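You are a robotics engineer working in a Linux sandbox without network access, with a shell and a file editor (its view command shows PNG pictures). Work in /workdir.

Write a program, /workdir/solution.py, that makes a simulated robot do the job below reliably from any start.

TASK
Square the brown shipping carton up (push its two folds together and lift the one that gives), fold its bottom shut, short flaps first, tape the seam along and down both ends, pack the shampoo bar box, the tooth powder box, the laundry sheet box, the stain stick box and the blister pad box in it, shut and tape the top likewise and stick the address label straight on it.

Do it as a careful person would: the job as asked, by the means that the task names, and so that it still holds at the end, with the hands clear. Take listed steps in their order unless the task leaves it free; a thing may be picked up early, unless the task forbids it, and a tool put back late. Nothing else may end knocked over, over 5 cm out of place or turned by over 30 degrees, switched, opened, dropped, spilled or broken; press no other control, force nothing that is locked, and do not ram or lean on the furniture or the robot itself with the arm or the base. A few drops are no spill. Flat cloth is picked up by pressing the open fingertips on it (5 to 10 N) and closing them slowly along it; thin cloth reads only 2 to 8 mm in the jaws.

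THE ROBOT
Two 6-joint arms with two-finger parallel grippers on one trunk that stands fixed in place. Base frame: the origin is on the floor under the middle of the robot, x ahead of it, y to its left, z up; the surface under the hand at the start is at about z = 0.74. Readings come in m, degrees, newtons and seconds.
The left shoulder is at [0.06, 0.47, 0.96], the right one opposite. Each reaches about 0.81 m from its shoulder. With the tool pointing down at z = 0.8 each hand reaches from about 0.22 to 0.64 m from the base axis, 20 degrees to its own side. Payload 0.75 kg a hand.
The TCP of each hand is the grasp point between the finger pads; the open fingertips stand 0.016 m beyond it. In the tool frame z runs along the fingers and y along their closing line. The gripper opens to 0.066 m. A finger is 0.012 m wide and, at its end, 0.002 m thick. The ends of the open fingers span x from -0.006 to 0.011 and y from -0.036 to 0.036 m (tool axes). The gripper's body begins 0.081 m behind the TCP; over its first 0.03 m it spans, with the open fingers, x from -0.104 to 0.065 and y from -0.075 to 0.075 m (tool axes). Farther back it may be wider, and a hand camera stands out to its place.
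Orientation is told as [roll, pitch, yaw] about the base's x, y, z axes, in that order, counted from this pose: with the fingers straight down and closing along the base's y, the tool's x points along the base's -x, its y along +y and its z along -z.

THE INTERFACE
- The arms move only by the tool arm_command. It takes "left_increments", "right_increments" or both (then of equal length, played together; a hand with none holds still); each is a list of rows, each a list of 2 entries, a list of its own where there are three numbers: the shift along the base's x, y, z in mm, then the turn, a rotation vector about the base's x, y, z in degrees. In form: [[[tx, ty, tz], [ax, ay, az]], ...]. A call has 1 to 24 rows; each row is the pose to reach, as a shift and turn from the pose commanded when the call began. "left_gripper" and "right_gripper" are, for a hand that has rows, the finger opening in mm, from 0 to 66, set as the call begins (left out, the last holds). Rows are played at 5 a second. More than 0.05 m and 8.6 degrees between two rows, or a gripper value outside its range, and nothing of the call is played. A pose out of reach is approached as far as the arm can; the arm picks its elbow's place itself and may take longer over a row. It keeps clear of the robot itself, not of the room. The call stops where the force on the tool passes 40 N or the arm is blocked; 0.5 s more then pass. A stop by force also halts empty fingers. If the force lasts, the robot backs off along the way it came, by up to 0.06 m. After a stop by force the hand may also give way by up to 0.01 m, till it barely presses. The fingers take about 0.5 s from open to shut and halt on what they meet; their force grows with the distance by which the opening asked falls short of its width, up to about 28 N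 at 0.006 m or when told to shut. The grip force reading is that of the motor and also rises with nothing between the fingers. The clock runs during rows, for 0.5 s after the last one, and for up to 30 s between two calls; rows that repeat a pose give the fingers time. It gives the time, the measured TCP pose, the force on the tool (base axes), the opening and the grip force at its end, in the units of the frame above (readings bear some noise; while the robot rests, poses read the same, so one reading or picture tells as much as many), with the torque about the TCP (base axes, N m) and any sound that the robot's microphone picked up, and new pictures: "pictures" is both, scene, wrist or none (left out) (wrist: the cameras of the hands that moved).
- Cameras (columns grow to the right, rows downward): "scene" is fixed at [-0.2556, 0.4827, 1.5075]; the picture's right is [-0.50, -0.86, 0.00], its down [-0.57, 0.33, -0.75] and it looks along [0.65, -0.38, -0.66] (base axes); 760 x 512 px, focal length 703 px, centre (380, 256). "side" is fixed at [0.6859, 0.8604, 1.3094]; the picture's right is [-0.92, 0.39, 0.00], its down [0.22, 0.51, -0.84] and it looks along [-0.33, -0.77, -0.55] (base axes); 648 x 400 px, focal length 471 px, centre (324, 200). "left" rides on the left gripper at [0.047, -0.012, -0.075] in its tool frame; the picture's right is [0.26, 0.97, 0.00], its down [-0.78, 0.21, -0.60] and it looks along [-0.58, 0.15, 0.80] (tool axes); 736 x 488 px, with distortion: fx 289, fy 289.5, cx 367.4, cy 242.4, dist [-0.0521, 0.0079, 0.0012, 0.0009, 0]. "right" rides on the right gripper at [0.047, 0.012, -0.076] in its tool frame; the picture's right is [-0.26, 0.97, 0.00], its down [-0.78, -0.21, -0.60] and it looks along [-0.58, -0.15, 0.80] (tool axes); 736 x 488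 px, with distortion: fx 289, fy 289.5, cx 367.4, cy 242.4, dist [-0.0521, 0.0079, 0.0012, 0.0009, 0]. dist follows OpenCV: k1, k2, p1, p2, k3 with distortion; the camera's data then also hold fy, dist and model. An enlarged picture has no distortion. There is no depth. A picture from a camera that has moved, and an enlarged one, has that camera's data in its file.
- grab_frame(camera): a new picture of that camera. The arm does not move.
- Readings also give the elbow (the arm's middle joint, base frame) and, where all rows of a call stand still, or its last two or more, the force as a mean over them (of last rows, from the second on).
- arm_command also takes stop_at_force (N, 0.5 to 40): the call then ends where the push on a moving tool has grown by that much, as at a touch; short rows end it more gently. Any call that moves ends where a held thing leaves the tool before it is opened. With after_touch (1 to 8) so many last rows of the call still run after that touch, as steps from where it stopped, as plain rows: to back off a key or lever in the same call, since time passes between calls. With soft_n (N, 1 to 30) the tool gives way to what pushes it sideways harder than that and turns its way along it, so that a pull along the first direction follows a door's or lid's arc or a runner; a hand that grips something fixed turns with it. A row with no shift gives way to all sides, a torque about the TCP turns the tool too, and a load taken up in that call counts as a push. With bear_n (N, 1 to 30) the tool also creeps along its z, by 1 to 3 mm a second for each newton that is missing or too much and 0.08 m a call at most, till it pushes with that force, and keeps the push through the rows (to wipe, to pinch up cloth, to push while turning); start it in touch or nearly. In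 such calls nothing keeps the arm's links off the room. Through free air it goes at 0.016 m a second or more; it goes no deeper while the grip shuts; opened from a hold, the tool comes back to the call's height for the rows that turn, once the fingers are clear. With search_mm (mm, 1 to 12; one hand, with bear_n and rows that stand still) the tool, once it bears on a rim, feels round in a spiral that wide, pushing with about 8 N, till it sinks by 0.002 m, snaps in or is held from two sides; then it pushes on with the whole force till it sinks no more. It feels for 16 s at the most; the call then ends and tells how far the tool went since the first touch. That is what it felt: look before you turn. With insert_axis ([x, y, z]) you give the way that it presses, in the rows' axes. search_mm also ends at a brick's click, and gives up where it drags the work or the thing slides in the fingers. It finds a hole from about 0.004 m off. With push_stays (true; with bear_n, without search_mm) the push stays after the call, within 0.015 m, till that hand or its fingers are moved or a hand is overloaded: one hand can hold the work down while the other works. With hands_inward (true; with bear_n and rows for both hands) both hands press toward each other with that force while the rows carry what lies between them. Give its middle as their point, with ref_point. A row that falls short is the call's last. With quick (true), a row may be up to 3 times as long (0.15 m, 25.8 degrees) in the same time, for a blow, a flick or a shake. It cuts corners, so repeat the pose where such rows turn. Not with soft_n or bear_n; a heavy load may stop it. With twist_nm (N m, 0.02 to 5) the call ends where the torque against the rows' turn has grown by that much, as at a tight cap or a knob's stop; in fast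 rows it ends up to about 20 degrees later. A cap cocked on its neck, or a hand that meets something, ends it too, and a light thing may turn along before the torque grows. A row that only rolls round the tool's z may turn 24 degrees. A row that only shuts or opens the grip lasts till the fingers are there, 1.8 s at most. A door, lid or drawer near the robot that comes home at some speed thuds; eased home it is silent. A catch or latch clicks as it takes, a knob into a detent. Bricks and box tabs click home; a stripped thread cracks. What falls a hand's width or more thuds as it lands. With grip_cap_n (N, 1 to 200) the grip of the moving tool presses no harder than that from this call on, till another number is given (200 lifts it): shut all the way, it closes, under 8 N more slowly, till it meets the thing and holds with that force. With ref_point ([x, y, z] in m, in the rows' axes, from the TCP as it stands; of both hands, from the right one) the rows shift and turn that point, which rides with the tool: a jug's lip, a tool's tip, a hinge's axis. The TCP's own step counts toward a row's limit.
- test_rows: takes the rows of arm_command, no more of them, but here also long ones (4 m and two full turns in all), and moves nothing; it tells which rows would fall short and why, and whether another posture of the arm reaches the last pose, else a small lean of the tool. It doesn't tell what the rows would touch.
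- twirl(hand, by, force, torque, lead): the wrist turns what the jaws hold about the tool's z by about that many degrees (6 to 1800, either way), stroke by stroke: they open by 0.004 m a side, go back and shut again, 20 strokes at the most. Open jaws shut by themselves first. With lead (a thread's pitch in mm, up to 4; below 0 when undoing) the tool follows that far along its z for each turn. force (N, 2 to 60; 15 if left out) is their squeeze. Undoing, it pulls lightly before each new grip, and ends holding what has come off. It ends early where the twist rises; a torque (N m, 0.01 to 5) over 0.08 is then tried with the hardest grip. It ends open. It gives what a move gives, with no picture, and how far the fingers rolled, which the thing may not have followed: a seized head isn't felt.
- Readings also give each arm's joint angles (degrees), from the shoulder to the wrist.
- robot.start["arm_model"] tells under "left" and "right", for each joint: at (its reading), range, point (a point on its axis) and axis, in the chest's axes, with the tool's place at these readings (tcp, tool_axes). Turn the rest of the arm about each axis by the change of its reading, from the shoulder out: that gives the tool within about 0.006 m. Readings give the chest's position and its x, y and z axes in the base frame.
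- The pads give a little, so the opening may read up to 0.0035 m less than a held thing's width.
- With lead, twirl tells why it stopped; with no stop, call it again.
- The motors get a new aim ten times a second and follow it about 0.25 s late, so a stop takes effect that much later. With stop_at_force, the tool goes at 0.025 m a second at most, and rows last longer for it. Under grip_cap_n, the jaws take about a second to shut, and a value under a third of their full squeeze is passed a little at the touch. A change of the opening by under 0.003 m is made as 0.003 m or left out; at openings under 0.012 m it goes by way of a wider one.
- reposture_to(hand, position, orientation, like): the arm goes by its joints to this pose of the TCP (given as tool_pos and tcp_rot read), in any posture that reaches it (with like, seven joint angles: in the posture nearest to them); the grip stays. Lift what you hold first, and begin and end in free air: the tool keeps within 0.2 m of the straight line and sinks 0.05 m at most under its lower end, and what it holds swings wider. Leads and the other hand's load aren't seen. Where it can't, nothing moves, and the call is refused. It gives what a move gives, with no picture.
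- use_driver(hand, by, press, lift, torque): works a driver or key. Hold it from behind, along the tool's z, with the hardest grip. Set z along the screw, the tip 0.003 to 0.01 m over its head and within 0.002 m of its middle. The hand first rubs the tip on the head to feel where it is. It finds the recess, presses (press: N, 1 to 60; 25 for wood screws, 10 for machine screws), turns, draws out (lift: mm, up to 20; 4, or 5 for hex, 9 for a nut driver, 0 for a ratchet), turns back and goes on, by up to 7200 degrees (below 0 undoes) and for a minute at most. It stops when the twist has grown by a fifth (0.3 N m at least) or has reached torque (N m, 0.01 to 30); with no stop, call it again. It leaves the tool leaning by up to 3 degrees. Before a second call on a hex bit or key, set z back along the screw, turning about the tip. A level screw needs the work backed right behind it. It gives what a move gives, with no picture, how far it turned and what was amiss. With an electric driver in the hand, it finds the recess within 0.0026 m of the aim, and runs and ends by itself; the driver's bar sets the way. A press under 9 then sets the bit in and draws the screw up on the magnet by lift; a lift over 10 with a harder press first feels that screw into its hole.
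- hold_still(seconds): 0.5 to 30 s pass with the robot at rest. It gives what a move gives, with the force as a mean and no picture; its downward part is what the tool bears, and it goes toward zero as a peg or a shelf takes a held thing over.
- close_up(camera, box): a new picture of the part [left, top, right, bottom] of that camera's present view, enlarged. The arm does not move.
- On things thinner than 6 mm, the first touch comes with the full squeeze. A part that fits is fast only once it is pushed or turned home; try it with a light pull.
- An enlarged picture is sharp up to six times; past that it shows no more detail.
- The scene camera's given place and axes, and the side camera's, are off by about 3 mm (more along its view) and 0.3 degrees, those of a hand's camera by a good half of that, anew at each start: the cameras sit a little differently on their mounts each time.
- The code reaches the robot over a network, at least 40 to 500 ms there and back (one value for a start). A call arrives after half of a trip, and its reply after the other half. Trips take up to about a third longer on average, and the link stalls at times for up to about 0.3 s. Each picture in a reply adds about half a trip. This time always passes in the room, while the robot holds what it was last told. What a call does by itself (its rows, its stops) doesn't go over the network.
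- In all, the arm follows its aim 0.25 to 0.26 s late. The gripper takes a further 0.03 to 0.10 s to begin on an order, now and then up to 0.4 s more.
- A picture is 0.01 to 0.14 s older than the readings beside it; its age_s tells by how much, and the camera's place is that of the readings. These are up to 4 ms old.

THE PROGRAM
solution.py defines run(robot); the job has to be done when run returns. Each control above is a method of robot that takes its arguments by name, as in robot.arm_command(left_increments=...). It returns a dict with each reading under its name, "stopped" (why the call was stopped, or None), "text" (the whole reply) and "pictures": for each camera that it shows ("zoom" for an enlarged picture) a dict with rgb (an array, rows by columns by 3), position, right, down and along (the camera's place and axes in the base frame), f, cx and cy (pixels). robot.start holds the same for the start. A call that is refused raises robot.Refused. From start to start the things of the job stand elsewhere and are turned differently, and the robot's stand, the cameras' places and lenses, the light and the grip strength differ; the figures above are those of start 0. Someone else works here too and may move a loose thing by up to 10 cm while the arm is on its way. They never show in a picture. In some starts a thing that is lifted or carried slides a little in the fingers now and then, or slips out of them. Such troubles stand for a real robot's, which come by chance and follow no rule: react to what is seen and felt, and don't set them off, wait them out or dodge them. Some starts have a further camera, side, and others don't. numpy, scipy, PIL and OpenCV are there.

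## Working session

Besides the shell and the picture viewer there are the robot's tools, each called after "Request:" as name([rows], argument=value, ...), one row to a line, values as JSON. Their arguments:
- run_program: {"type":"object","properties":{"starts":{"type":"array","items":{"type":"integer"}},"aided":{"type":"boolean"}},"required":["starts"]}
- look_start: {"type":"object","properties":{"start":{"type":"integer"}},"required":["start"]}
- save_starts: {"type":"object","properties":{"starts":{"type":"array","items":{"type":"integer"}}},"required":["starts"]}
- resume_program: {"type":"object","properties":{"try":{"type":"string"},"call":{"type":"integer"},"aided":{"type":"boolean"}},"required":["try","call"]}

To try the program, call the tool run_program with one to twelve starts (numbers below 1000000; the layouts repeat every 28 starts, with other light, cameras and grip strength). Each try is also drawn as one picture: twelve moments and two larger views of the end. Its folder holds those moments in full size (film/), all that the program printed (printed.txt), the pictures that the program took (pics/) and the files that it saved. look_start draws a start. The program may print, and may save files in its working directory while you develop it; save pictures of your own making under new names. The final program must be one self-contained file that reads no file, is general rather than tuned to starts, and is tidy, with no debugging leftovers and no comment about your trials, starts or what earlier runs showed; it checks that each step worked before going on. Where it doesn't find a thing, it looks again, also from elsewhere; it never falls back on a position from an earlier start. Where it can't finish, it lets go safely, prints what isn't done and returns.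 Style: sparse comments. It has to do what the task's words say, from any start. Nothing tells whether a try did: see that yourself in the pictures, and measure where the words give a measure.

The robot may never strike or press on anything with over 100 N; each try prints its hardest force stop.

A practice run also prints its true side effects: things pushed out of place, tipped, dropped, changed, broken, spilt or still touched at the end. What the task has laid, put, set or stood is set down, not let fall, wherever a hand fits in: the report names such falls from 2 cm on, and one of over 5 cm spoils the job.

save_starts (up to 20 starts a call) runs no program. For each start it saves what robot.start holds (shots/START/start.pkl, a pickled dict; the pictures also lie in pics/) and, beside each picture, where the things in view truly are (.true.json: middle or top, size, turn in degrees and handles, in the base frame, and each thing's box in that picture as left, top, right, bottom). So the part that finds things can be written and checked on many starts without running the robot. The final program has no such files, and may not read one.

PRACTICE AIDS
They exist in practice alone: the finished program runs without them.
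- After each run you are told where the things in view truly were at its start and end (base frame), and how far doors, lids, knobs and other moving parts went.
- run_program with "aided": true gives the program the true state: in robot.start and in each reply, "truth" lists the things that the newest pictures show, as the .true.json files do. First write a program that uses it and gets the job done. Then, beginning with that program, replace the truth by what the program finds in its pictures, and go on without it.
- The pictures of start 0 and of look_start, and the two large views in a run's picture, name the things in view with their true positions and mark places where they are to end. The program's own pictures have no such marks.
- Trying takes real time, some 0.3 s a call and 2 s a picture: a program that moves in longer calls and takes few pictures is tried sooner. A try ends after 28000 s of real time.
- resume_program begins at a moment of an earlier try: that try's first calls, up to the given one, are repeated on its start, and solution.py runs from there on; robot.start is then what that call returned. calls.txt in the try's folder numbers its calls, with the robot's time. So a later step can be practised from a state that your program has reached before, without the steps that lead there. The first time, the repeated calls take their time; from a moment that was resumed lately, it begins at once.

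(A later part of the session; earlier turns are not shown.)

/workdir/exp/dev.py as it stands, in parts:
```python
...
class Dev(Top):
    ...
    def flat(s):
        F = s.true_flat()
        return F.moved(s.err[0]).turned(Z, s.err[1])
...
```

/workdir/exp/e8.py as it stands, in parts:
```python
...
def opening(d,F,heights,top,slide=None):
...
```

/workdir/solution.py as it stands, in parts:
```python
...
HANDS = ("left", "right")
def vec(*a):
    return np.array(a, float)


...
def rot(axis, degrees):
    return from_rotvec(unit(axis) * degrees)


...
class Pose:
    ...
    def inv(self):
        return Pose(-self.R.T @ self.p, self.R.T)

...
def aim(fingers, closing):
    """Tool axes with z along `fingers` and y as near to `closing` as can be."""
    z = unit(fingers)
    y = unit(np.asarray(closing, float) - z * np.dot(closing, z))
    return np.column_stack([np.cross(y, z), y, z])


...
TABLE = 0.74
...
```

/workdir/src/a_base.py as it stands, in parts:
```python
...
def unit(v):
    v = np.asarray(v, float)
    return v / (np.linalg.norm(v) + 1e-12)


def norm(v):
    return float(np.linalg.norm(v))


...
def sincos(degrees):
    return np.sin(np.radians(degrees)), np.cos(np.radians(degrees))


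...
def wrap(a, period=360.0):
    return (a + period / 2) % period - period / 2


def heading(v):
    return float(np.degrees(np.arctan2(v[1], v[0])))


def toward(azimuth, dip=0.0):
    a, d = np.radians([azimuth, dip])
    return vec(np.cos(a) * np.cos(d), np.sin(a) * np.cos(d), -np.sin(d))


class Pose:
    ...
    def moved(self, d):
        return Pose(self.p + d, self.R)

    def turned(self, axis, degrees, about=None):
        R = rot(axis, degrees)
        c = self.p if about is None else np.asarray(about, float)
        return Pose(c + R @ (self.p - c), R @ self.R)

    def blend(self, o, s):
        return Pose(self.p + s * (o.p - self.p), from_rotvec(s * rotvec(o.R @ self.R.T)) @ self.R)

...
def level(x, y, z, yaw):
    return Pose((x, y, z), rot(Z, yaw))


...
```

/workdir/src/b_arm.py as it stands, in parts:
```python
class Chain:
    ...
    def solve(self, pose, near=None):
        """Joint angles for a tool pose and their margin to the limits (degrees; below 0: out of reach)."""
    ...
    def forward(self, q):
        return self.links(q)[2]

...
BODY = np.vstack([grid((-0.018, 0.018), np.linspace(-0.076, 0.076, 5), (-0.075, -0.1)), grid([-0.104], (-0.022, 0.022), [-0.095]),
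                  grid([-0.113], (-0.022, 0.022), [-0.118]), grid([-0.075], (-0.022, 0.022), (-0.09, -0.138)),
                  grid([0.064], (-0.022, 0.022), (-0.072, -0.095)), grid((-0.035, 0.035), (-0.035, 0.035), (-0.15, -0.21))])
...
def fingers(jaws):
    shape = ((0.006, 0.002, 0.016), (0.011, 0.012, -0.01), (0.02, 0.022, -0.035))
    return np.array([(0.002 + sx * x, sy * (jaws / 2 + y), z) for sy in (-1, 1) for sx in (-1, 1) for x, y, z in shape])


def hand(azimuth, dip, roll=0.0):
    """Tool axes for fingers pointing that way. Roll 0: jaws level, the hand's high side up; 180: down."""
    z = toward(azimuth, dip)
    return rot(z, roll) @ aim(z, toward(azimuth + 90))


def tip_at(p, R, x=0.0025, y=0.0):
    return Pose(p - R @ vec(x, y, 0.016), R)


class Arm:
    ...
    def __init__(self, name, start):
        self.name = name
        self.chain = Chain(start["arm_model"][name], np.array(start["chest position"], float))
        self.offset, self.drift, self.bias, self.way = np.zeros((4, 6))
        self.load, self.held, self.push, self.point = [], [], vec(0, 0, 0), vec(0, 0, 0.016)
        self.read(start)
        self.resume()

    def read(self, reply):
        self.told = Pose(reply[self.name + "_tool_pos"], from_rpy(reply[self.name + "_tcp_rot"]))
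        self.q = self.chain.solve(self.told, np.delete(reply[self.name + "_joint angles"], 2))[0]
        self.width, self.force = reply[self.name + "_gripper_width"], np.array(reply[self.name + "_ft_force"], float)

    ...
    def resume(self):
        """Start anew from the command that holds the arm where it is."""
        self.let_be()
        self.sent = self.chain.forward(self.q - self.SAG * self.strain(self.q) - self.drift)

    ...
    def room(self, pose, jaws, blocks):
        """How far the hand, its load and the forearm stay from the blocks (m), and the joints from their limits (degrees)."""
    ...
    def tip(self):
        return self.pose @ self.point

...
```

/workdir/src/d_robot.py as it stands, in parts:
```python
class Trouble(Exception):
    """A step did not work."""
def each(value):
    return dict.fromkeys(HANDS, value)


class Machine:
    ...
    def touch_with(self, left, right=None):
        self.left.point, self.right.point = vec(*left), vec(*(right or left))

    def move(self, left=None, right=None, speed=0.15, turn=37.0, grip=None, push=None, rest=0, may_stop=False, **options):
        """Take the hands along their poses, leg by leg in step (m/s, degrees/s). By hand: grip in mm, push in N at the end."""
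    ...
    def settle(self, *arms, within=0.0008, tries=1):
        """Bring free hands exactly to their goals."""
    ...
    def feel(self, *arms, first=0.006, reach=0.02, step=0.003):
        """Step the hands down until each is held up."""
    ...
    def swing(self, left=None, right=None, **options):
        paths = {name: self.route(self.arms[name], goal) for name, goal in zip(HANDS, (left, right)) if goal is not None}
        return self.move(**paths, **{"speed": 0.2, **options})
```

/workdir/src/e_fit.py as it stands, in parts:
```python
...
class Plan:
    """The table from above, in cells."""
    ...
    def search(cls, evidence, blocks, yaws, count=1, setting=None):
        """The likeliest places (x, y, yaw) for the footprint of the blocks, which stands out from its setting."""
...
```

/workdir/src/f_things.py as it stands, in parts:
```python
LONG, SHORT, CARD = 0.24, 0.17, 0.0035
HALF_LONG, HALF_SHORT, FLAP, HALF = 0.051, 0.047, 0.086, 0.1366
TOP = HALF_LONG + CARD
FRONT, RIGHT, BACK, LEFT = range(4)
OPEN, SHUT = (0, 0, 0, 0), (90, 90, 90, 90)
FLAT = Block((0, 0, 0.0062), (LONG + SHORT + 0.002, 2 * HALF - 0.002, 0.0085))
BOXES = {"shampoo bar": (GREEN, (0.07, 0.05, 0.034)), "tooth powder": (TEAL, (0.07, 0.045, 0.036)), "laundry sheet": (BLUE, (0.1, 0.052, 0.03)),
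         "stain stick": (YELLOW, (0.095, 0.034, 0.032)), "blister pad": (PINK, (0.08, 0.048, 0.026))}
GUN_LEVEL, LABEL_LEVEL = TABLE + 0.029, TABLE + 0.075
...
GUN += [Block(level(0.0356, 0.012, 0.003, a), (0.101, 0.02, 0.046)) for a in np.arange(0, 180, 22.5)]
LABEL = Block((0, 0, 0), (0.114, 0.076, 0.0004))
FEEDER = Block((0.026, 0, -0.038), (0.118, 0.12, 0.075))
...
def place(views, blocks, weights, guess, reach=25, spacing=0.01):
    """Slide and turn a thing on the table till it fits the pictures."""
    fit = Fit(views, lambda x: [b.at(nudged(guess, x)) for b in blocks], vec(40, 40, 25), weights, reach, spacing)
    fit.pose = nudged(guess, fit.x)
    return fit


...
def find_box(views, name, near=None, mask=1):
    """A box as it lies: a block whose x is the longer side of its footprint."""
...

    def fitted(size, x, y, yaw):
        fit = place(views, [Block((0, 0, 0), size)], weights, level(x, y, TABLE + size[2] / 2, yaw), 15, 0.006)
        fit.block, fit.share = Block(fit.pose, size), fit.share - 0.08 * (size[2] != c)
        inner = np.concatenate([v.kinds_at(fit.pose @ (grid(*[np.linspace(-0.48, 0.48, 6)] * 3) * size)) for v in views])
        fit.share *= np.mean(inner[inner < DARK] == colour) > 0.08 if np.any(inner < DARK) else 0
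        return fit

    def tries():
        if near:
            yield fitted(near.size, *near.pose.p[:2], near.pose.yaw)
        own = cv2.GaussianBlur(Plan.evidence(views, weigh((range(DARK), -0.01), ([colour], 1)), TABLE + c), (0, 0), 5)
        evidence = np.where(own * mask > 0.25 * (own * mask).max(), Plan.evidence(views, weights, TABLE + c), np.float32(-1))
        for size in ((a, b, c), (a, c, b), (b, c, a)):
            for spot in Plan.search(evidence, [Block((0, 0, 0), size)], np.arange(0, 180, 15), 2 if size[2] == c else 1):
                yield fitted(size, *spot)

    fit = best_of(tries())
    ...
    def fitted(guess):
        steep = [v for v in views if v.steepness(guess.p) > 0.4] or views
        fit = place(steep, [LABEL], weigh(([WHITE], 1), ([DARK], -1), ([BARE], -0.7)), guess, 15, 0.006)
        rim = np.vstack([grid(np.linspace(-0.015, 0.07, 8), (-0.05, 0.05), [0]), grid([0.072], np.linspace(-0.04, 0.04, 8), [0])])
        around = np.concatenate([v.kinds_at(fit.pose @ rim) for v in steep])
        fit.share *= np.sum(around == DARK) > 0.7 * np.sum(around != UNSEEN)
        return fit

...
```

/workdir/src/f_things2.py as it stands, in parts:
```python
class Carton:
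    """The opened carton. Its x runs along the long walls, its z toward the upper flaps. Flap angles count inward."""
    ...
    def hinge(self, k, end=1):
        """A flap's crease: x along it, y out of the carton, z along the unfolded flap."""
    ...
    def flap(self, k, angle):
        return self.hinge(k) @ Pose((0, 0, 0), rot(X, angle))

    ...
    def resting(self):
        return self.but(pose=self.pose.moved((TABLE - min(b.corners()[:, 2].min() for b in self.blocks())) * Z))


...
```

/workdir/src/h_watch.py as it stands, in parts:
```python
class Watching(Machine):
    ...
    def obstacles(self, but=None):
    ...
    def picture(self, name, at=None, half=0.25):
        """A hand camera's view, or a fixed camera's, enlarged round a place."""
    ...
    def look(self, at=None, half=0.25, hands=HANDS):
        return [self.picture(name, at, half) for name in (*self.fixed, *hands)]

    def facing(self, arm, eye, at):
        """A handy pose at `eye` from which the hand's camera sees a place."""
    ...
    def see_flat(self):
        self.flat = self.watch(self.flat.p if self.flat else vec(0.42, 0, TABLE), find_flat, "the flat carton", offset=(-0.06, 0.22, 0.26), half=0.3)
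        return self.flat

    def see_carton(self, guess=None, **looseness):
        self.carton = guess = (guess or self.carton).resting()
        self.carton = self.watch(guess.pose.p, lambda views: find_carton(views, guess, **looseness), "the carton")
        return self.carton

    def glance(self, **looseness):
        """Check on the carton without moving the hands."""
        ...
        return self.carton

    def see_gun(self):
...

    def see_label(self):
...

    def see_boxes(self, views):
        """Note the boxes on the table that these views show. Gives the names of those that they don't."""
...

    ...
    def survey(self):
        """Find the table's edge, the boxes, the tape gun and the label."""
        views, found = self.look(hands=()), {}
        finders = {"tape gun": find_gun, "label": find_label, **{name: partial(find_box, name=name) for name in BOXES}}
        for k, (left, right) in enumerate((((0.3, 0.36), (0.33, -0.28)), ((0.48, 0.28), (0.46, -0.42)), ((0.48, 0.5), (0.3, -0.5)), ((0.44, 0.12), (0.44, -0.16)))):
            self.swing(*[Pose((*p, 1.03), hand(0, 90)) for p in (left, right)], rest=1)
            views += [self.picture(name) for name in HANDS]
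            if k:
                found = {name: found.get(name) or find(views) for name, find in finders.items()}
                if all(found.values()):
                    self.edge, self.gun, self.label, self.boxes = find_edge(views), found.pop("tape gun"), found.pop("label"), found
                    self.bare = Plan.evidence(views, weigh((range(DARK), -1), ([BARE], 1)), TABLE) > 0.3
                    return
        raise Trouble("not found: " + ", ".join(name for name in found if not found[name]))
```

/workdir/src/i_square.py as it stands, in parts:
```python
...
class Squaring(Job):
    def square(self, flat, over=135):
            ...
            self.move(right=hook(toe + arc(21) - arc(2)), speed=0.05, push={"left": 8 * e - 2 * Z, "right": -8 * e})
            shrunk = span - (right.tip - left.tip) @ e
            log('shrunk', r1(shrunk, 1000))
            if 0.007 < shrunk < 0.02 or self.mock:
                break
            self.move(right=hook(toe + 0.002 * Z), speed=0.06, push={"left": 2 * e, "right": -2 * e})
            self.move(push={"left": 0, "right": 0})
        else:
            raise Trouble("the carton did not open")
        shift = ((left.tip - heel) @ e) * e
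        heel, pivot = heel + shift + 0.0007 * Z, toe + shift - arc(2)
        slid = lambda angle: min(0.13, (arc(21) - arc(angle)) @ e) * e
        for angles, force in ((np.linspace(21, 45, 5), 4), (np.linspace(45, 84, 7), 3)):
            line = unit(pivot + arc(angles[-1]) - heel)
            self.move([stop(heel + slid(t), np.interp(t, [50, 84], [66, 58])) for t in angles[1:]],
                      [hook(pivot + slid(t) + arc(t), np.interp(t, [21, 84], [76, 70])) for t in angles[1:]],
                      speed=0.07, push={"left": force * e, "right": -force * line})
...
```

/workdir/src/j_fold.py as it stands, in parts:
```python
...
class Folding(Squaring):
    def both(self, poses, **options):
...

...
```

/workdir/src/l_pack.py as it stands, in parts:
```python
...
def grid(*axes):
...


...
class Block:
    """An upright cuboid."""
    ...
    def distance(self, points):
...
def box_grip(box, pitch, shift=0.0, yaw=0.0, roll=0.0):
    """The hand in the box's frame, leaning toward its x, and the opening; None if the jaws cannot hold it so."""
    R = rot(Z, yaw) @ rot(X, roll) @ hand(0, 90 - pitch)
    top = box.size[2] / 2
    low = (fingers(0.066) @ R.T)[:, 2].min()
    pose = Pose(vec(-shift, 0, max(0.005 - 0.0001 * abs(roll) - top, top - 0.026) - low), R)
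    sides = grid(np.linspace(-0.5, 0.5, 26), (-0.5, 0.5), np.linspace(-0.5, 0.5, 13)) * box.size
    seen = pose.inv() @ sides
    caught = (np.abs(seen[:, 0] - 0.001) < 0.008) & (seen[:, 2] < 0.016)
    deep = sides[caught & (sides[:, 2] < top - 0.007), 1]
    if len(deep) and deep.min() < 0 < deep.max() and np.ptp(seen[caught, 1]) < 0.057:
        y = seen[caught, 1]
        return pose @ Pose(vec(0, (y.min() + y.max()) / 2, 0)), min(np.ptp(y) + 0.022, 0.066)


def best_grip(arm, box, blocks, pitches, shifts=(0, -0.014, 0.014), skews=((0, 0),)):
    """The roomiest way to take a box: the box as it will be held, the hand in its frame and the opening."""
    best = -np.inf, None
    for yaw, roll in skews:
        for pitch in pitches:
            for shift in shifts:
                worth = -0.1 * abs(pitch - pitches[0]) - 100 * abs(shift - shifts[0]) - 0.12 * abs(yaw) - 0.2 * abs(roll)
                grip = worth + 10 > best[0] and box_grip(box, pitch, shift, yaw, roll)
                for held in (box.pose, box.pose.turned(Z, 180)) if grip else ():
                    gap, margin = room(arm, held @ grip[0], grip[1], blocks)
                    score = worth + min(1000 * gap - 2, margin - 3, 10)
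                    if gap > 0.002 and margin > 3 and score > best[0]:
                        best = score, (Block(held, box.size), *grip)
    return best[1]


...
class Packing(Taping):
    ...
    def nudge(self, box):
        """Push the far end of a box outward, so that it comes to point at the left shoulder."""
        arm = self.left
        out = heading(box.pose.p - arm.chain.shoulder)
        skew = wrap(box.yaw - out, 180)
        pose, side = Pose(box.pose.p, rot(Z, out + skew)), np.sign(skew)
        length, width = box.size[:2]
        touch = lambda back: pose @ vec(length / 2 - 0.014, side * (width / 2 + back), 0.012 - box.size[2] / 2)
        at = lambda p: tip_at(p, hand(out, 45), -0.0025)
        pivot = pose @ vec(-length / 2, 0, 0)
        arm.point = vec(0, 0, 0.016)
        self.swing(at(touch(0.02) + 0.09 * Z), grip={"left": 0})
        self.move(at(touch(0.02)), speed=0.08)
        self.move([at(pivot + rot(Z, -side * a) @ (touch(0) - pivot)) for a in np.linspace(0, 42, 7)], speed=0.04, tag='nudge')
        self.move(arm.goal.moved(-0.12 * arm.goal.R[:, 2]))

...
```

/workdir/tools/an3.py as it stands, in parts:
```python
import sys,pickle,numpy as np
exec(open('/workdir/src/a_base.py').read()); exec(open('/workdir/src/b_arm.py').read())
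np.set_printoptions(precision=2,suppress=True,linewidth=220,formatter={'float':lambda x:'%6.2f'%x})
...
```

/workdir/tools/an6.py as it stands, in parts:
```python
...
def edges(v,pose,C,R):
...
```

```bash
cd /workdir && python - <<'E'
p='/workdir/src/f_things.py'; s=open(p).read()
s=s.replace('''LABEL = Block''','''GUN_HULL = [Block((-0.0885, -0.016, 0), (0.13, 0.024, 0.044)), Block((0.0356, 0, 0), (0.1, 0.12, 0.058)), Block((0.12, -0.028, 0), (0.07, 0.07, 0.058))]
LABEL = Block''')
s=s.replace('''    def fitted(size, x, y, yaw):
        fit = place(views, [Block((0, 0, 0), size)], weights, level(x, y, TABLE + size[2] / 2, yaw), 15, 0.006)
''','''    def fitted(size, guess):
        fit = place(views, [Block((0, 0, 0), size)], weights, guess, 15, 0.006)
''').replace('''            yield fitted(near.size, *near.pose.p[:2], near.pose.yaw)
''','''            yield fitted(near.size, near.pose)
''').replace('''            for spot in Plan.search(evidence, [Block((0, 0, 0), size)], np.arange(0, 180, 15), 2 if size[2] == c else 1):
                yield fitted(size, *spot)
''','''            for x, y, yaw in Plan.search(evidence, [Block((0, 0, 0), size)], np.arange(0, 180, 15), 2 if size[2] == c else 1):
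                yield fitted(size, level(x, y, TABLE + size[2] / 2, yaw))
''')
open(p,'w').write(s)
E
rm src/i_square.py src/j_fold.py src/k_tape.py src/l_pack.py
cat > src/i_boxes.py <<'E'
SKEWS = [(yaw, roll) for roll in (0, 12, -12, 22, -22) for yaw in (0, 12, -12, 24, -24)]
ANY_GRIP = range(0, 51, 10), (0, 0.014, 0.028), SKEWS
# In the order of packing: the hand's pitches and shifts on the box, the carton's end that it goes to, and its lean there.
STOWAGE = {"shampoo bar": ((23, 18), (0.012, 0.018), 1, 20), "tooth powder": ((31, 26), (0.005, 0.015), 1, -20),
           "blister pad": ((-3, -8, 2), (-0.016, -0.023), -1, 20), "stain stick": ((0, -6, 4), (-0.018, -0.028), -1, -20),
           "laundry sheet": ((14, 8, 20, 28), (0, 0.012, -0.012), 0, 0)}


def box_grip(box, pitch, shift=0.0, yaw=0.0, roll=0.0):
    """The hand in the box's frame, leaning toward its x, and the opening; None if the jaws cannot hold it so."""
    R = rot(Z, yaw) @ rot(X, roll) @ hand(0, 90 - pitch)
    top = box.size[2] / 2
    low = (fingers(0.066) @ R.T)[:, 2].min()
    pose = Pose((-shift, 0, max(0.005 - 0.0001 * abs(roll) - top, top - 0.026) - low), R)
    sides = grid(np.linspace(-0.5, 0.5, 26), (-0.5, 0.5), np.linspace(-0.5, 0.5, 13)) * box.size
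    seen = pose.inv() @ sides
    caught = (np.abs(seen[:, 0] - 0.001) < 0.008) & (seen[:, 2] < 0.016)
    deep = sides[caught & (sides[:, 2] < top - 0.007), 1]
    if len(deep) and deep.min() < 0 < deep.max() and np.ptp(seen[caught, 1]) < 0.057:
        y = seen[caught, 1]
        return pose @ Pose((0, (y.min() + y.max()) / 2, 0)), min(np.ptp(y) + 0.022, 0.066)


def best_grip(arm, box, blocks, pitches, shifts, skews=((0, 0),)):
    """The roomiest way to take a box: the box as it will be held, the hand in its frame and the opening."""
    best = -np.inf, None
    for yaw, roll in skews:
        for pitch in pitches:
            for shift in shifts:
                worth = -0.1 * abs(pitch - pitches[0]) - 100 * abs(shift - shifts[0]) - 0.12 * abs(yaw) - 0.2 * abs(roll)
                grip = worth + 10 > best[0] and box_grip(box, pitch, shift, yaw, roll)
                for held in (box.pose, box.pose.turned(Z, 180)) if grip else ():
                    gap, margin = arm.room(held @ grip[0], grip[1], blocks)
                    score = worth + min(1000 * gap - 2, margin - 3, 10)
                    if gap > 0.002 and margin > 3 and score > best[0]:
                        best = score, (Block(held, box.size), *grip)
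    return best[1]


def footprint(box):
    return box.pose @ (grid(np.linspace(-0.5, 0.5, 5), (-0.5, 0, 0.5), [-0.4]) * box.size)


class Handling(Watching):
    """Picks boxes up and puts them aside."""

    def pick(self, arm, name, box, grip, jaws):
        """Take a box after a last look at it, and lift it clear of the others."""
        blocks, grasp = self.obstacles(name), box.pose @ grip
        backs = [grasp.moved(up * Z - back * grasp.R[:, 2]) for back, up in ((0.1, 0.01), (0.07, 0.05), (0.04, 0.08))]
        aloof = next((p for p in backs if np.all(np.array(arm.room(p, jaws, blocks)) > (0.006, 3))), backs[-1])
        arm.point = vec(0, 0, 0)
        self.swing(**{arm.name: aloof}, grip={arm.name: 66})
        self.settle(arm, within=0.0015)
        seen = find_box([self.picture(arm.name)], name, box)
        if not seen or seen.size[2] != box.size[2] or np.any(np.array(seen.pose.gap(box.pose)) > (0.015, 12)):
            raise Trouble(f"the {name} box is not where it was")
        grasp = seen.pose @ grip
        self.move(**{arm.name: grasp.moved(0.005 * Z - 0.04 * grasp.R[:, 2])}, grip={arm.name: 1000 * jaws})
        self.settle(arm, within=0.0015)
        self.move(**{arm.name: grasp}, speed=0.06)
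        self.move(grip={arm.name: 0}, rest=4, grip_cap_n=9)
        if not -0.008 < arm.width - box.size[1] < 0.014:
            raise Trouble(f"the jaws missed the {name} box")
        del self.boxes[name]
        arm.load, arm.held, arm.cargo = [(-0.7 * Z, vec(0, 0, 0))], [Block(grip.inv(), box.size)], name
        self.move(**{arm.name: grasp.moved(0.055 * Z)})

    def set_down(self, arm, pose, jaws):
        self.move(**{arm.name: pose.moved(0.012 * Z)}, speed=0.1)
        self.settle(arm, within=0.002)
        if arm.width < 0.015:
            raise Trouble(f"the {arm.cargo} box slipped out")
        self.move(**{arm.name: pose}, speed=0.04)
        arm.load, arm.held, arm.cargo = [], [], None
        self.move(grip={arm.name: 1000 * jaws}, rest=2, grip_cap_n=200)

    def handy(self, name, box):
        """How the left hand can take a box for packing while the carton stands at the work place."""
        upright = [] if self.carton else [Block((0, 0, 0.095), (0.26, 0.19, 0.19)).at(self.place)]
        return best_grip(self.left, box, self.obstacles(name) + upright, *STOWAGE[name][:2])

    def parking(self, arm, name, box, grip, jaws):
        """A free place for a box that is handy for the left hand. The right hand passes it on by way of the flat carton."""
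        blocks, shoulder, spots = self.obstacles(name), self.left.chain.shoulder, []
        relay = arm is self.right and self.flat
        for spot in self.flat @ grid(np.arange(-0.15, 0.16, 0.03), (-0.06, 0, 0.06), [0.011]) if relay else grid(
                np.arange(self.edge.p[0] + 0.06, 0.64, 0.02), np.arange(-0.1, 0.6, 0.02), [TABLE]):
            for turn in (0, 25, -25, 50, -50, 90, -90):
                there = Block(level(*spot + box.size[2] / 2 * Z, heading(spot - shoulder) + turn), box.size)
                gap = min(b.distance(footprint(there)).min() for b in blocks + ([] if relay else self.zones))
                if gap > 0.018 and (relay or Plan.read(self.bare, footprint(Block(there.pose, box.size + 0.03))).mean() > 0.9):
                    spots.append((min(gap, 0.05) - 0.2 * abs(norm((spot - shoulder)[:2]) - 0.42) - 0.0001 * abs(turn), there))
        for _, there in sorted(spots, key=lambda s: -s[0]):
            if np.all(np.array(arm.room(there.pose @ grip, jaws, blocks)) > (0.008, 10)):
                if self.handy(name, there) if arm is self.left else best_grip(self.left, there, blocks, range(0, 51, 10), [0]):
                    return there

    def nudge(self, box):
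        """Push the far end of a box outward, so that it comes to point at the left shoulder."""
        arm = self.left
        out = heading(box.pose.p - arm.chain.shoulder)
        skew = wrap(box.pose.yaw - out, 180)
        pose, side = level(*box.pose.p, out + skew), np.sign(skew)
        touch = lambda back: pose @ vec(box.size[0] / 2 - 0.014, side * (box.size[1] / 2 + back), 0.012 - box.size[2] / 2)
        at = lambda p: tip_at(p, hand(out, 45), -0.0025)
        pivot = pose @ vec(-box.size[0] / 2, 0, 0)
        arm.point = vec(0, 0, 0.016)
        self.swing(at(touch(0.02) + 0.09 * Z), grip={"left": 0})
        self.move(at(touch(0.02)), speed=0.08)
        self.move([at(pivot + rot(Z, -side * a) @ (touch(0) - pivot)) for a in np.linspace(0, 42, 7)], speed=0.04)
        self.move(arm.goal.moved(-0.12 * arm.goal.R[:, 2]), grip={"left": 66})

    def put_aside(self, names):
        """Move the first of these boxes that can be taken to a better place, or else turn one."""
        for arm in self.arms.values():
            for name in names:
                way = best_grip(arm, self.boxes[name], self.obstacles(name), *ANY_GRIP)
                there = way and self.parking(arm, name, *way)
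                if there:
                    goal = there.pose @ way[1]
                    self.pick(arm, name, *way)
                    self.swing(**{arm.name: goal.moved(0.055 * Z)})
                    self.set_down(arm, goal, way[2])
                    self.boxes[name] = there
                    self.move(**{arm.name: [goal.moved(-0.04 * goal.R[:, 2]), goal.moved(0.06 * Z - 0.08 * goal.R[:, 2])]})
                    if arm is self.right:
                        self.swing(right=Pose((0.35, -0.35, 1.03), hand(0, 90)))
                    return
        self.nudge(self.boxes[names[0]])
        self.find_boxes()

    def find_boxes(self):
        """Look for the boxes that are still on the table."""
        views = self.look(hands=())
        for x, y in ((0.33, 0.33), (0.48, 0.24), (0.46, 0.48), (0.42, 0.1)):
            self.swing(Pose((x, y, 1.04), hand(0, 90)), grip={"left": 66}, rest=1)
            views.append(self.picture("left"))
            lost = self.see_boxes(views)
            if not lost:
                return
        raise Trouble("not found: " + ", ".join(lost))
E
cat > src/j_square.py <<'E'
class Squaring(Handling):
    def choose_place(self):
        """The work place, where the carton can turn clear of the gun, and where the flat carton should lie for squaring."""
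        x, gun = max(0.39, self.edge.p[0] + 0.11), [b.at(self.gun) for b in GUN_HULL]
        y = next((y for y in np.arange(0, 0.1, 0.01) if min(b.distance(vec(x, y, GUN_LEVEL)) for b in gun) > 0.175), 0.1)
        self.place = level(x, y, TABLE, -90)
        spots = [level(x, y, TABLE, -90) for y in np.arange(0, 0.16, 0.005)]
        self.berth = next((spot for spot in spots if self.lies_well(spot.moved(-0.012 * Y))), spots[-1])

    def lies_well(self, flat):
        rim = np.vstack([grid([0.2], np.linspace(-HALF, HALF, 9), [0.02]), grid([0.235], (-0.03, 0, 0.03), [0.02])])
        clear = min(b.at(self.gun).distance(flat @ rim).min() for b in GUN_HULL) > 0.008
        return clear and abs(wrap(flat.yaw + 90)) < 9 and abs(flat.p[0] - self.place.p[0]) < 0.035 and -0.03 < flat.p[1] < self.place.p[1] + 0.1

    def make_room(self):
        """Put aside the boxes that are in the carton's way or that the left hand can't take as they lie."""
        self.choose_place()
        end = self.flat if self.lies_well(self.flat) else self.berth
        self.zones = [FLAT.at(self.flat.blend(end, s)) for s in (0, 0.25, 0.5, 0.75, 1)]
        self.zones += [Block((-0.22, 0, 0), (0.05, 0.09, 0.1)).at(end), Block((0, 0, 0), (0.33, 0.33, 0.1)).at(self.place)]
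        for _ in range(12):
            amiss = [name for name, box in self.boxes.items()
                     if min(zone.distance(footprint(box)).min() for zone in self.zones) < 0.004 or not self.handy(name, box)]
            if not amiss:
                return
            self.put_aside(amiss)
        raise Trouble("the boxes stay in the way")

    def drag(self, flat, goal):
        """Press a fingertip of each hand on the flat carton and slide it toward the goal."""
        end = flat.blend(goal, 50 / max(50, flat.gap(goal)[1]))
        pressing = lambda arm, p: tip_at(p, hand(heading(p - arm.chain.shoulder), 77), 0.0075)
        spots = grid(np.linspace(-0.175, 0.175, 11), np.linspace(-0.105, 0.105, 7), [0.008])
        ends = np.array([flat @ spots, flat.blend(end, 0.5) @ spots, end @ spots])
        ease = [np.array([[min(arm.chain.solve(pressing(arm, p))[1], 20, 500 * (p[0] - self.edge.p[0] - 0.01)) for p in row] for row in ends]).min(0)
                - 30 * np.abs(spots[:, 1]) for arm in self.arms.values()]
        apart = (ends[:, :, None, 1] - ends[:, None, :, 1]).min(0)
        worth = np.minimum(np.minimum.outer(*ease), 200 * (apart - 0.15)) + 10 * apart
        chosen = spots[list(np.unravel_index(worth.argmax(), worth.shape))]
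        at = lambda s, up=0.0: [pressing(arm, flat.blend(end, s) @ p + up * Z) for arm, p in zip(self.arms.values(), chosen)]
        self.touch_with((0.0075, 0, 0.016))
        self.swing(*at(0, 0.08), grip=each(0))
        self.move(*at(0, 0.012), speed=0.1)
        self.settle(self.left, self.right, within=0.002)
        self.feel(self.left, self.right, first=0.012, reach=0.027)
        chosen[:, 2] = [arm.tip[2] - TABLE for arm in self.arms.values()]
        pulls = {name: 2 * unit(end @ p - flat @ p) - 5 * Z for name, p in zip(HANDS, chosen)}
        self.move(*at(0), push=pulls)
        self.both([at(s) for s in np.linspace(0, 1, 7)[1:]], speed=0.06)
        self.move(push=each(0))
        self.move(*at(1, 0.06))
        self.flat = end

    def slide_flat(self):
        for _ in range(5):
            if self.lies_well(self.see_flat()):
                return
            self.drag(self.flat, self.berth)
        raise Trouble("the flat carton can't be slid to the work place")

    def square(self, flat, over=137):
        """Push the folds together, lift the right one, and bend the corners well past square so that they stay open."""
        left, right, e, jaws = self.left, self.right, flat.R[:, 0], 0.022
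        self.touch_with((0.0075, 0, 0.016), (0.0025, -jaws / 2, 0.016))
        stop = lambda p, dip=66: tip_at(p, hand(flat.yaw, dip, 180), 0.0075)
        hook = lambda p, dip=76: tip_at(p, hand(flat.yaw + 180, dip, 90), 0.0025, -jaws / 2)
        arc = lambda angle: SHORT * (sincos(angle)[1] * e + sincos(angle)[0] * Z)
        heel, toe = flat @ vec(-(LONG + SHORT) / 2, 0, 0.0041), flat @ vec((LONG + SHORT) / 2, 0, 0.002)
        self.swing(stop(heel - 0.012 * e + 0.09 * Z), hook(toe + 0.006 * e + 0.09 * Z), grip={"left": 60, "right": 1000 * jaws})
        self.move(stop(heel - 0.012 * e + 0.012 * Z), hook(toe + 0.006 * e + 0.018 * Z), speed=0.1)
        self.settle(left, right, within=0.002)
        self.feel(left, right, first=0.012, reach=0.03)
        heel[2], toe[2] = left.tip[2], right.tip[2] + 0.0066
        for rise, force in ((0, 13), (-0.001, 16), (0.001, 16)):
            self.move(stop(heel - 0.012 * e + 0.0015 * Z), hook(toe + 0.006 * e + rise * Z), speed=0.04)
            self.settle(right, within=0.0007)
            self.move(stop(heel + 0.0005 * Z), hook(toe + rise * Z), speed=0.02)
            self.move(push={"left": 7 * e - 2 * Z, "right": -7 * e})
            span = (right.tip - left.tip) @ e
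            self.move(right=hook(toe + arc(10) - arc(2)), speed=0.04, push={"left": force * e - 2 * Z, "right": -force * e})
            self.move(right=hook(toe + arc(21) - arc(2)), speed=0.05, push={"left": 8 * e - 2 * Z, "right": -8 * e})
            if 0.007 < span - (right.tip - left.tip) @ e < 0.02:
                break
            self.move(right=hook(toe + 0.002 * Z), speed=0.06, push={"left": 2 * e, "right": -2 * e})
            self.move(push=each(0))
        else:
            raise Trouble("the carton did not open")
        shift = ((left.tip - heel) @ e) * e
        heel, pivot = heel + shift + 0.0007 * Z, toe + shift - arc(2)
        slid = lambda angle: min(0.13, (arc(21) - arc(angle)) @ e) * e
        for angles, force in ((np.linspace(21, 45, 5), 4), (np.linspace(45, 84, 7), 3)):
            self.move([stop(heel + slid(t), np.interp(t, [50, 84], [66, 58])) for t in angles[1:]],
                      [hook(pivot + slid(t) + arc(t), np.interp(t, [21, 84], [76, 70])) for t in angles[1:]],
                      speed=0.07, push={"left": force * e, "right": -force * unit(pivot + arc(angles[-1]) - heel)})
        angle = np.degrees(np.arccos(np.clip((SHORT + (right.tip - left.tip) @ e - span) / SHORT, -1, 1)))
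        self.move(push={"right": -2 * e})
        self.feel(right, first=0.003, reach=0.015)
        pivot = right.tip - arc(angle) - 0.006 * Z
        self.move(right=hook(pivot + arc(angle), 70), speed=0.03)
        self.move(left.goal.moved(0.003 * Z - 0.02 * e), speed=0.04, push={"left": 0})
        self.move(left.goal.moved(-0.22 * left.goal.R[:, 2]))
        self.move(right=[hook(pivot + arc(t), 70) for t in np.linspace(angle, over, 13)[1:]], speed=0.06)
        self.move(right=[hook(pivot + arc(t) * (1 + (over - t) / 500), 70) for t in np.linspace(over, 95, 7)[1:]], speed=0.06, push={"right": 0})
        self.move(right=[right.goal.moved(0.03 * (Z + e)), right.goal.moved(0.08 * Z + 0.06 * e)])
        return Carton(Pose(pivot - 0.1 * e, flat.R @ rot(X, 90)), 73)

    def open_carton(self):
        self.slide_flat()
        self.see_carton(self.square(self.flat), skew=15)
        self.flat = None

    def stand(self):
        """Pinch the lying tube by its upper flap, hang it up and set it on its far flaps."""
        arm, tube = self.right, self.carton
        upright = Carton(self.place, tube.corner).resting()
        held = lambda carton, bend: carton.flap(BACK, -bend) @ Pose((0, CARD / 2, FLAP - 0.016), rot(Y, 30) @ aim(-Z, -Y))
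        start, back = held(tube, 18), 0.05 * tube.pose.R[:, 2]
        arm.point = vec(0, 0, 0)
        self.swing(right=start.moved(back + 0.11 * Z), grip={"right": 55})
        self.move(right=[start.moved(back - 0.016 * Z), start.moved(-0.016 * Z)], speed=0.12)
        self.move(right=start, grip={"right": 0}, speed=0.03, rest=3)
        leg = upright.hinge(FRONT, -1) @ (FLAP * Z)
        tilted = lambda angle, bend: held(upright, bend).turned(upright.pose.R[:, 0], angle, leg)
        path = [start.blend(tilted(22, 16).moved(0.015 * Z), s).moved(0.05 * np.sin(np.pi * s) ** 0.5 * Z) for s in np.linspace(0.02, 1, 12)]
        self.move(right=[start.moved(0.02 * Z)] + path, speed=0.12, turn=25)
        self.move(right=[tilted(22, 16), tilted(11, 8), tilted(0, 0).moved(-0.001 * Z)], speed=0.06)
        self.move(grip={"right": 40}, rest=2)
        self.move(right=arm.goal.moved(0.05 * Z - 0.03 * Y))
        self.see_carton(upright, skew=8)
E
cat > src/k_fold.py <<'E'
def on_short_flaps(carton, angle, out=0.0, up=0.0):
    """Each hand's lower pad against a short flap."""
    return [tip_at(carton.flap(k, angle) @ vec(0, CARD + out, 0.062) + up * Z, hand(heading(-carton.hinge(k).R[:, 1]), 62, 90), y=-0.016)
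            for k in (LEFT, RIGHT)]


def across_corners(carton, roll, jaws, up=(0, 0), along=0.085):
    """Each hand's jaws round one end of a long flap, the lower finger lying on the short flap."""
    return [carton.hinge(k) @ tip_at(vec(-along, -0.05, h - 0.004), hand(0, 30, roll + flip), y=side * jaws / 2)
            for k, flip, side, h in zip((BACK, FRONT), (180, 0), (1, -1), np.zeros(2) + up)]


def on_long_flaps(carton, angle, out=0.0, up=0.0):
    return [tip_at(carton.flap(k, angle) @ vec(-0.012, CARD + out + 0.005 * sincos(angle)[1], 0.066) + up * Z, hand(carton.yaw + turn, 47, 180))
            for k, turn in ((BACK, -8), (FRONT, 168))]


def astride_seam(carton, along, up=0.0):
    return tip_at(carton.pose @ vec(along, 0, TOP + up), hand(carton.yaw, 47, 180), -0.0025)


class Folding(Squaring):
    def fold_short(self):
        tube = self.carton
        at = lambda angle, **where: on_short_flaps(tube.but(corner=np.interp(angle, [15, 60], [tube.corner, 88])), angle, **where)
        self.touch_with((0.0025, 0, 0.016))
        self.swing(*at(0, out=0.016, up=0.06), grip=each(32))
        self.move(*at(0, out=0.016), speed=0.08)
        self.both([at(angle) for angle in (0, 15, 30, 45, 60)], speed=0.04)
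        self.both([at(angle) for angle in (80, 100, 112)], speed=0.06, rest=3)
        self.both([at(90), at(60), at(60, up=0.09)], speed=0.1)
        self.see_carton(tube.but(corner=88, upper=(0, 56, 0, 56)), flaps=(4, 12, 4, 12))
        if self.carton.upper[[LEFT, RIGHT]].min() < 30:
            raise Trouble("a short flap stands up")

    def break_long(self):
        """Hold the short flaps down and bend the long flaps in over their edges."""
        carton = self.carton
        at = partial(across_corners, carton)
        self.touch_with((0.0025, 0.033, 0.016), (0.0025, -0.033, 0.016))
        self.swing(*at(10, 0.066, 0.1), grip=each(66))
        self.settle(self.left, self.right, within=0.002)
        self.both([at(10, 0.066, 0.04), at(10, 0.066, 0.01)], speed=0.08)
        self.move(*at(22, 0.066, -0.004), push=each(-14 * Z), speed=0.03)
        up = vec(self.left.tip[2], self.right.tip[2]) - carton.pose.p[2] - HALF_SHORT
        for rolls in ((22, 35, 50), (60, 72), (84, 96)):
            self.both([at(roll, 0.066, up) for roll in rolls], turn=25)
        for jaws in (56, 46):
            self.both([at(96, jaws / 1000, up)], grip=each(jaws), rest=4)
        self.both([at(80, 0.066, up + 0.004)], grip=each(66), push=each(0))
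        self.both([at(70, 0.066, up + 0.008, 0.1), at(70, 0.066, up + 0.02, 0.14), at(70, 0.066, 0.06, 0.175)], speed=0.08)
        self.see_carton(carton.but(upper=(36, 75, 36, 75)), flaps=(15, 8, 15, 8))
        if self.carton.upper[[FRONT, BACK]].min() < 20:
            raise Trouble("a long flap is caught behind the short ones")

    def shut_long(self):
        """Push the long flaps down. The left hand stays on the seam."""
        carton = self.carton
        at = partial(on_long_flaps, carton)
        self.touch_with((0.0025, 0, 0.016))
        self.swing(*at(32, out=0.018, up=0.05), grip=each(0))
        self.move(*at(32, out=0.018), speed=0.1)
        self.both([at(angle) for angle in (32, 45, 60, 78, 93)], speed=0.05)
        self.left.point = vec(-0.0025, 0, 0.016)
        self.move([astride_seam(carton, *key) for key in ((-0.04, 0.006), (-0.08, 0.006), (-0.08, 0))], grip={"left": 50}, speed=0.05)
        self.move(push={"left": -20 * Z})
        self.move(right=self.right.goal.moved(0.08 * Z + 0.04 * carton.pose.R[:, 0]))
        if self.left.tip[2] > carton.pose.p[2] + TOP + 0.01:
            raise Trouble("the long flaps don't go down")
        self.carton = carton.but(corner=90, upper=SHUT)
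        self.swing(right=self.facing(self.right, carton.pose.p + (-0.06, -0.28, 0.21), carton.pose.p), grip={"right": 66}, rest=1)
        self.glance()

    def hold_seam(self):
        self.left.point = vec(-0.0025, 0, 0.016)
        self.swing(astride_seam(self.carton, -0.08, 0.05), grip={"left": 56})
        self.move(astride_seam(self.carton, -0.08), speed=0.06)
        self.move(push={"left": -20 * Z})

    def leave_seam(self):
        self.move(push={"left": 0})
        self.move(self.left.goal.moved(0.08 * Z))
E
cat > src/l_tape.py <<'E'
ROLLER = vec(0.1415, -0.0505, 0)
HANDLE = vec(-0.06, -0.019, 0)


def gun_at(roller, azimuth, pitch):
    """The gun upright, its roller at that place, drawn toward the azimuth with its handle raised by the pitch."""
    way = toward(azimuth)
    side = np.cross(Z, way)
    R = rot(side, 90 - pitch) @ np.column_stack([-Z, -way, side])
    return Pose(roller - R @ ROLLER, R)


def gun_grasp(dip):
    return Pose((-0.075, -0.019, -0.003), aim(toward(0, dip), Y))


def gun_in_hand(nod=0.0):
    """The gun as it hangs in the jaws, pressed round by `nod` degrees."""
    return gun_grasp(28).inv().moved((-0.008, 0.001, 0.001)) @ Pose((0, 0, 0)).turned(Z, nod, HANDLE)


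class Taping(Folding):
    def over_gun(self, grasp):
        """Joint angles just over the grasp and high over it. The wrist may have to pass through straight in between."""
        chain, options = self.right.chain, []
        high = chain.solve(grasp.moved(0.3 * Z))[0]
        for near in (vec(0, 0, 0, 0, -30, 0), vec(0, 0, 0, 90, 30, -90), vec(0, 0, 0, -90, 30, 90)):
            q, margin = chain.solve(grasp, near)
            for up in (0.035, 0.07):
                q = chain.solve(grasp.moved(up * Z), q)[0]
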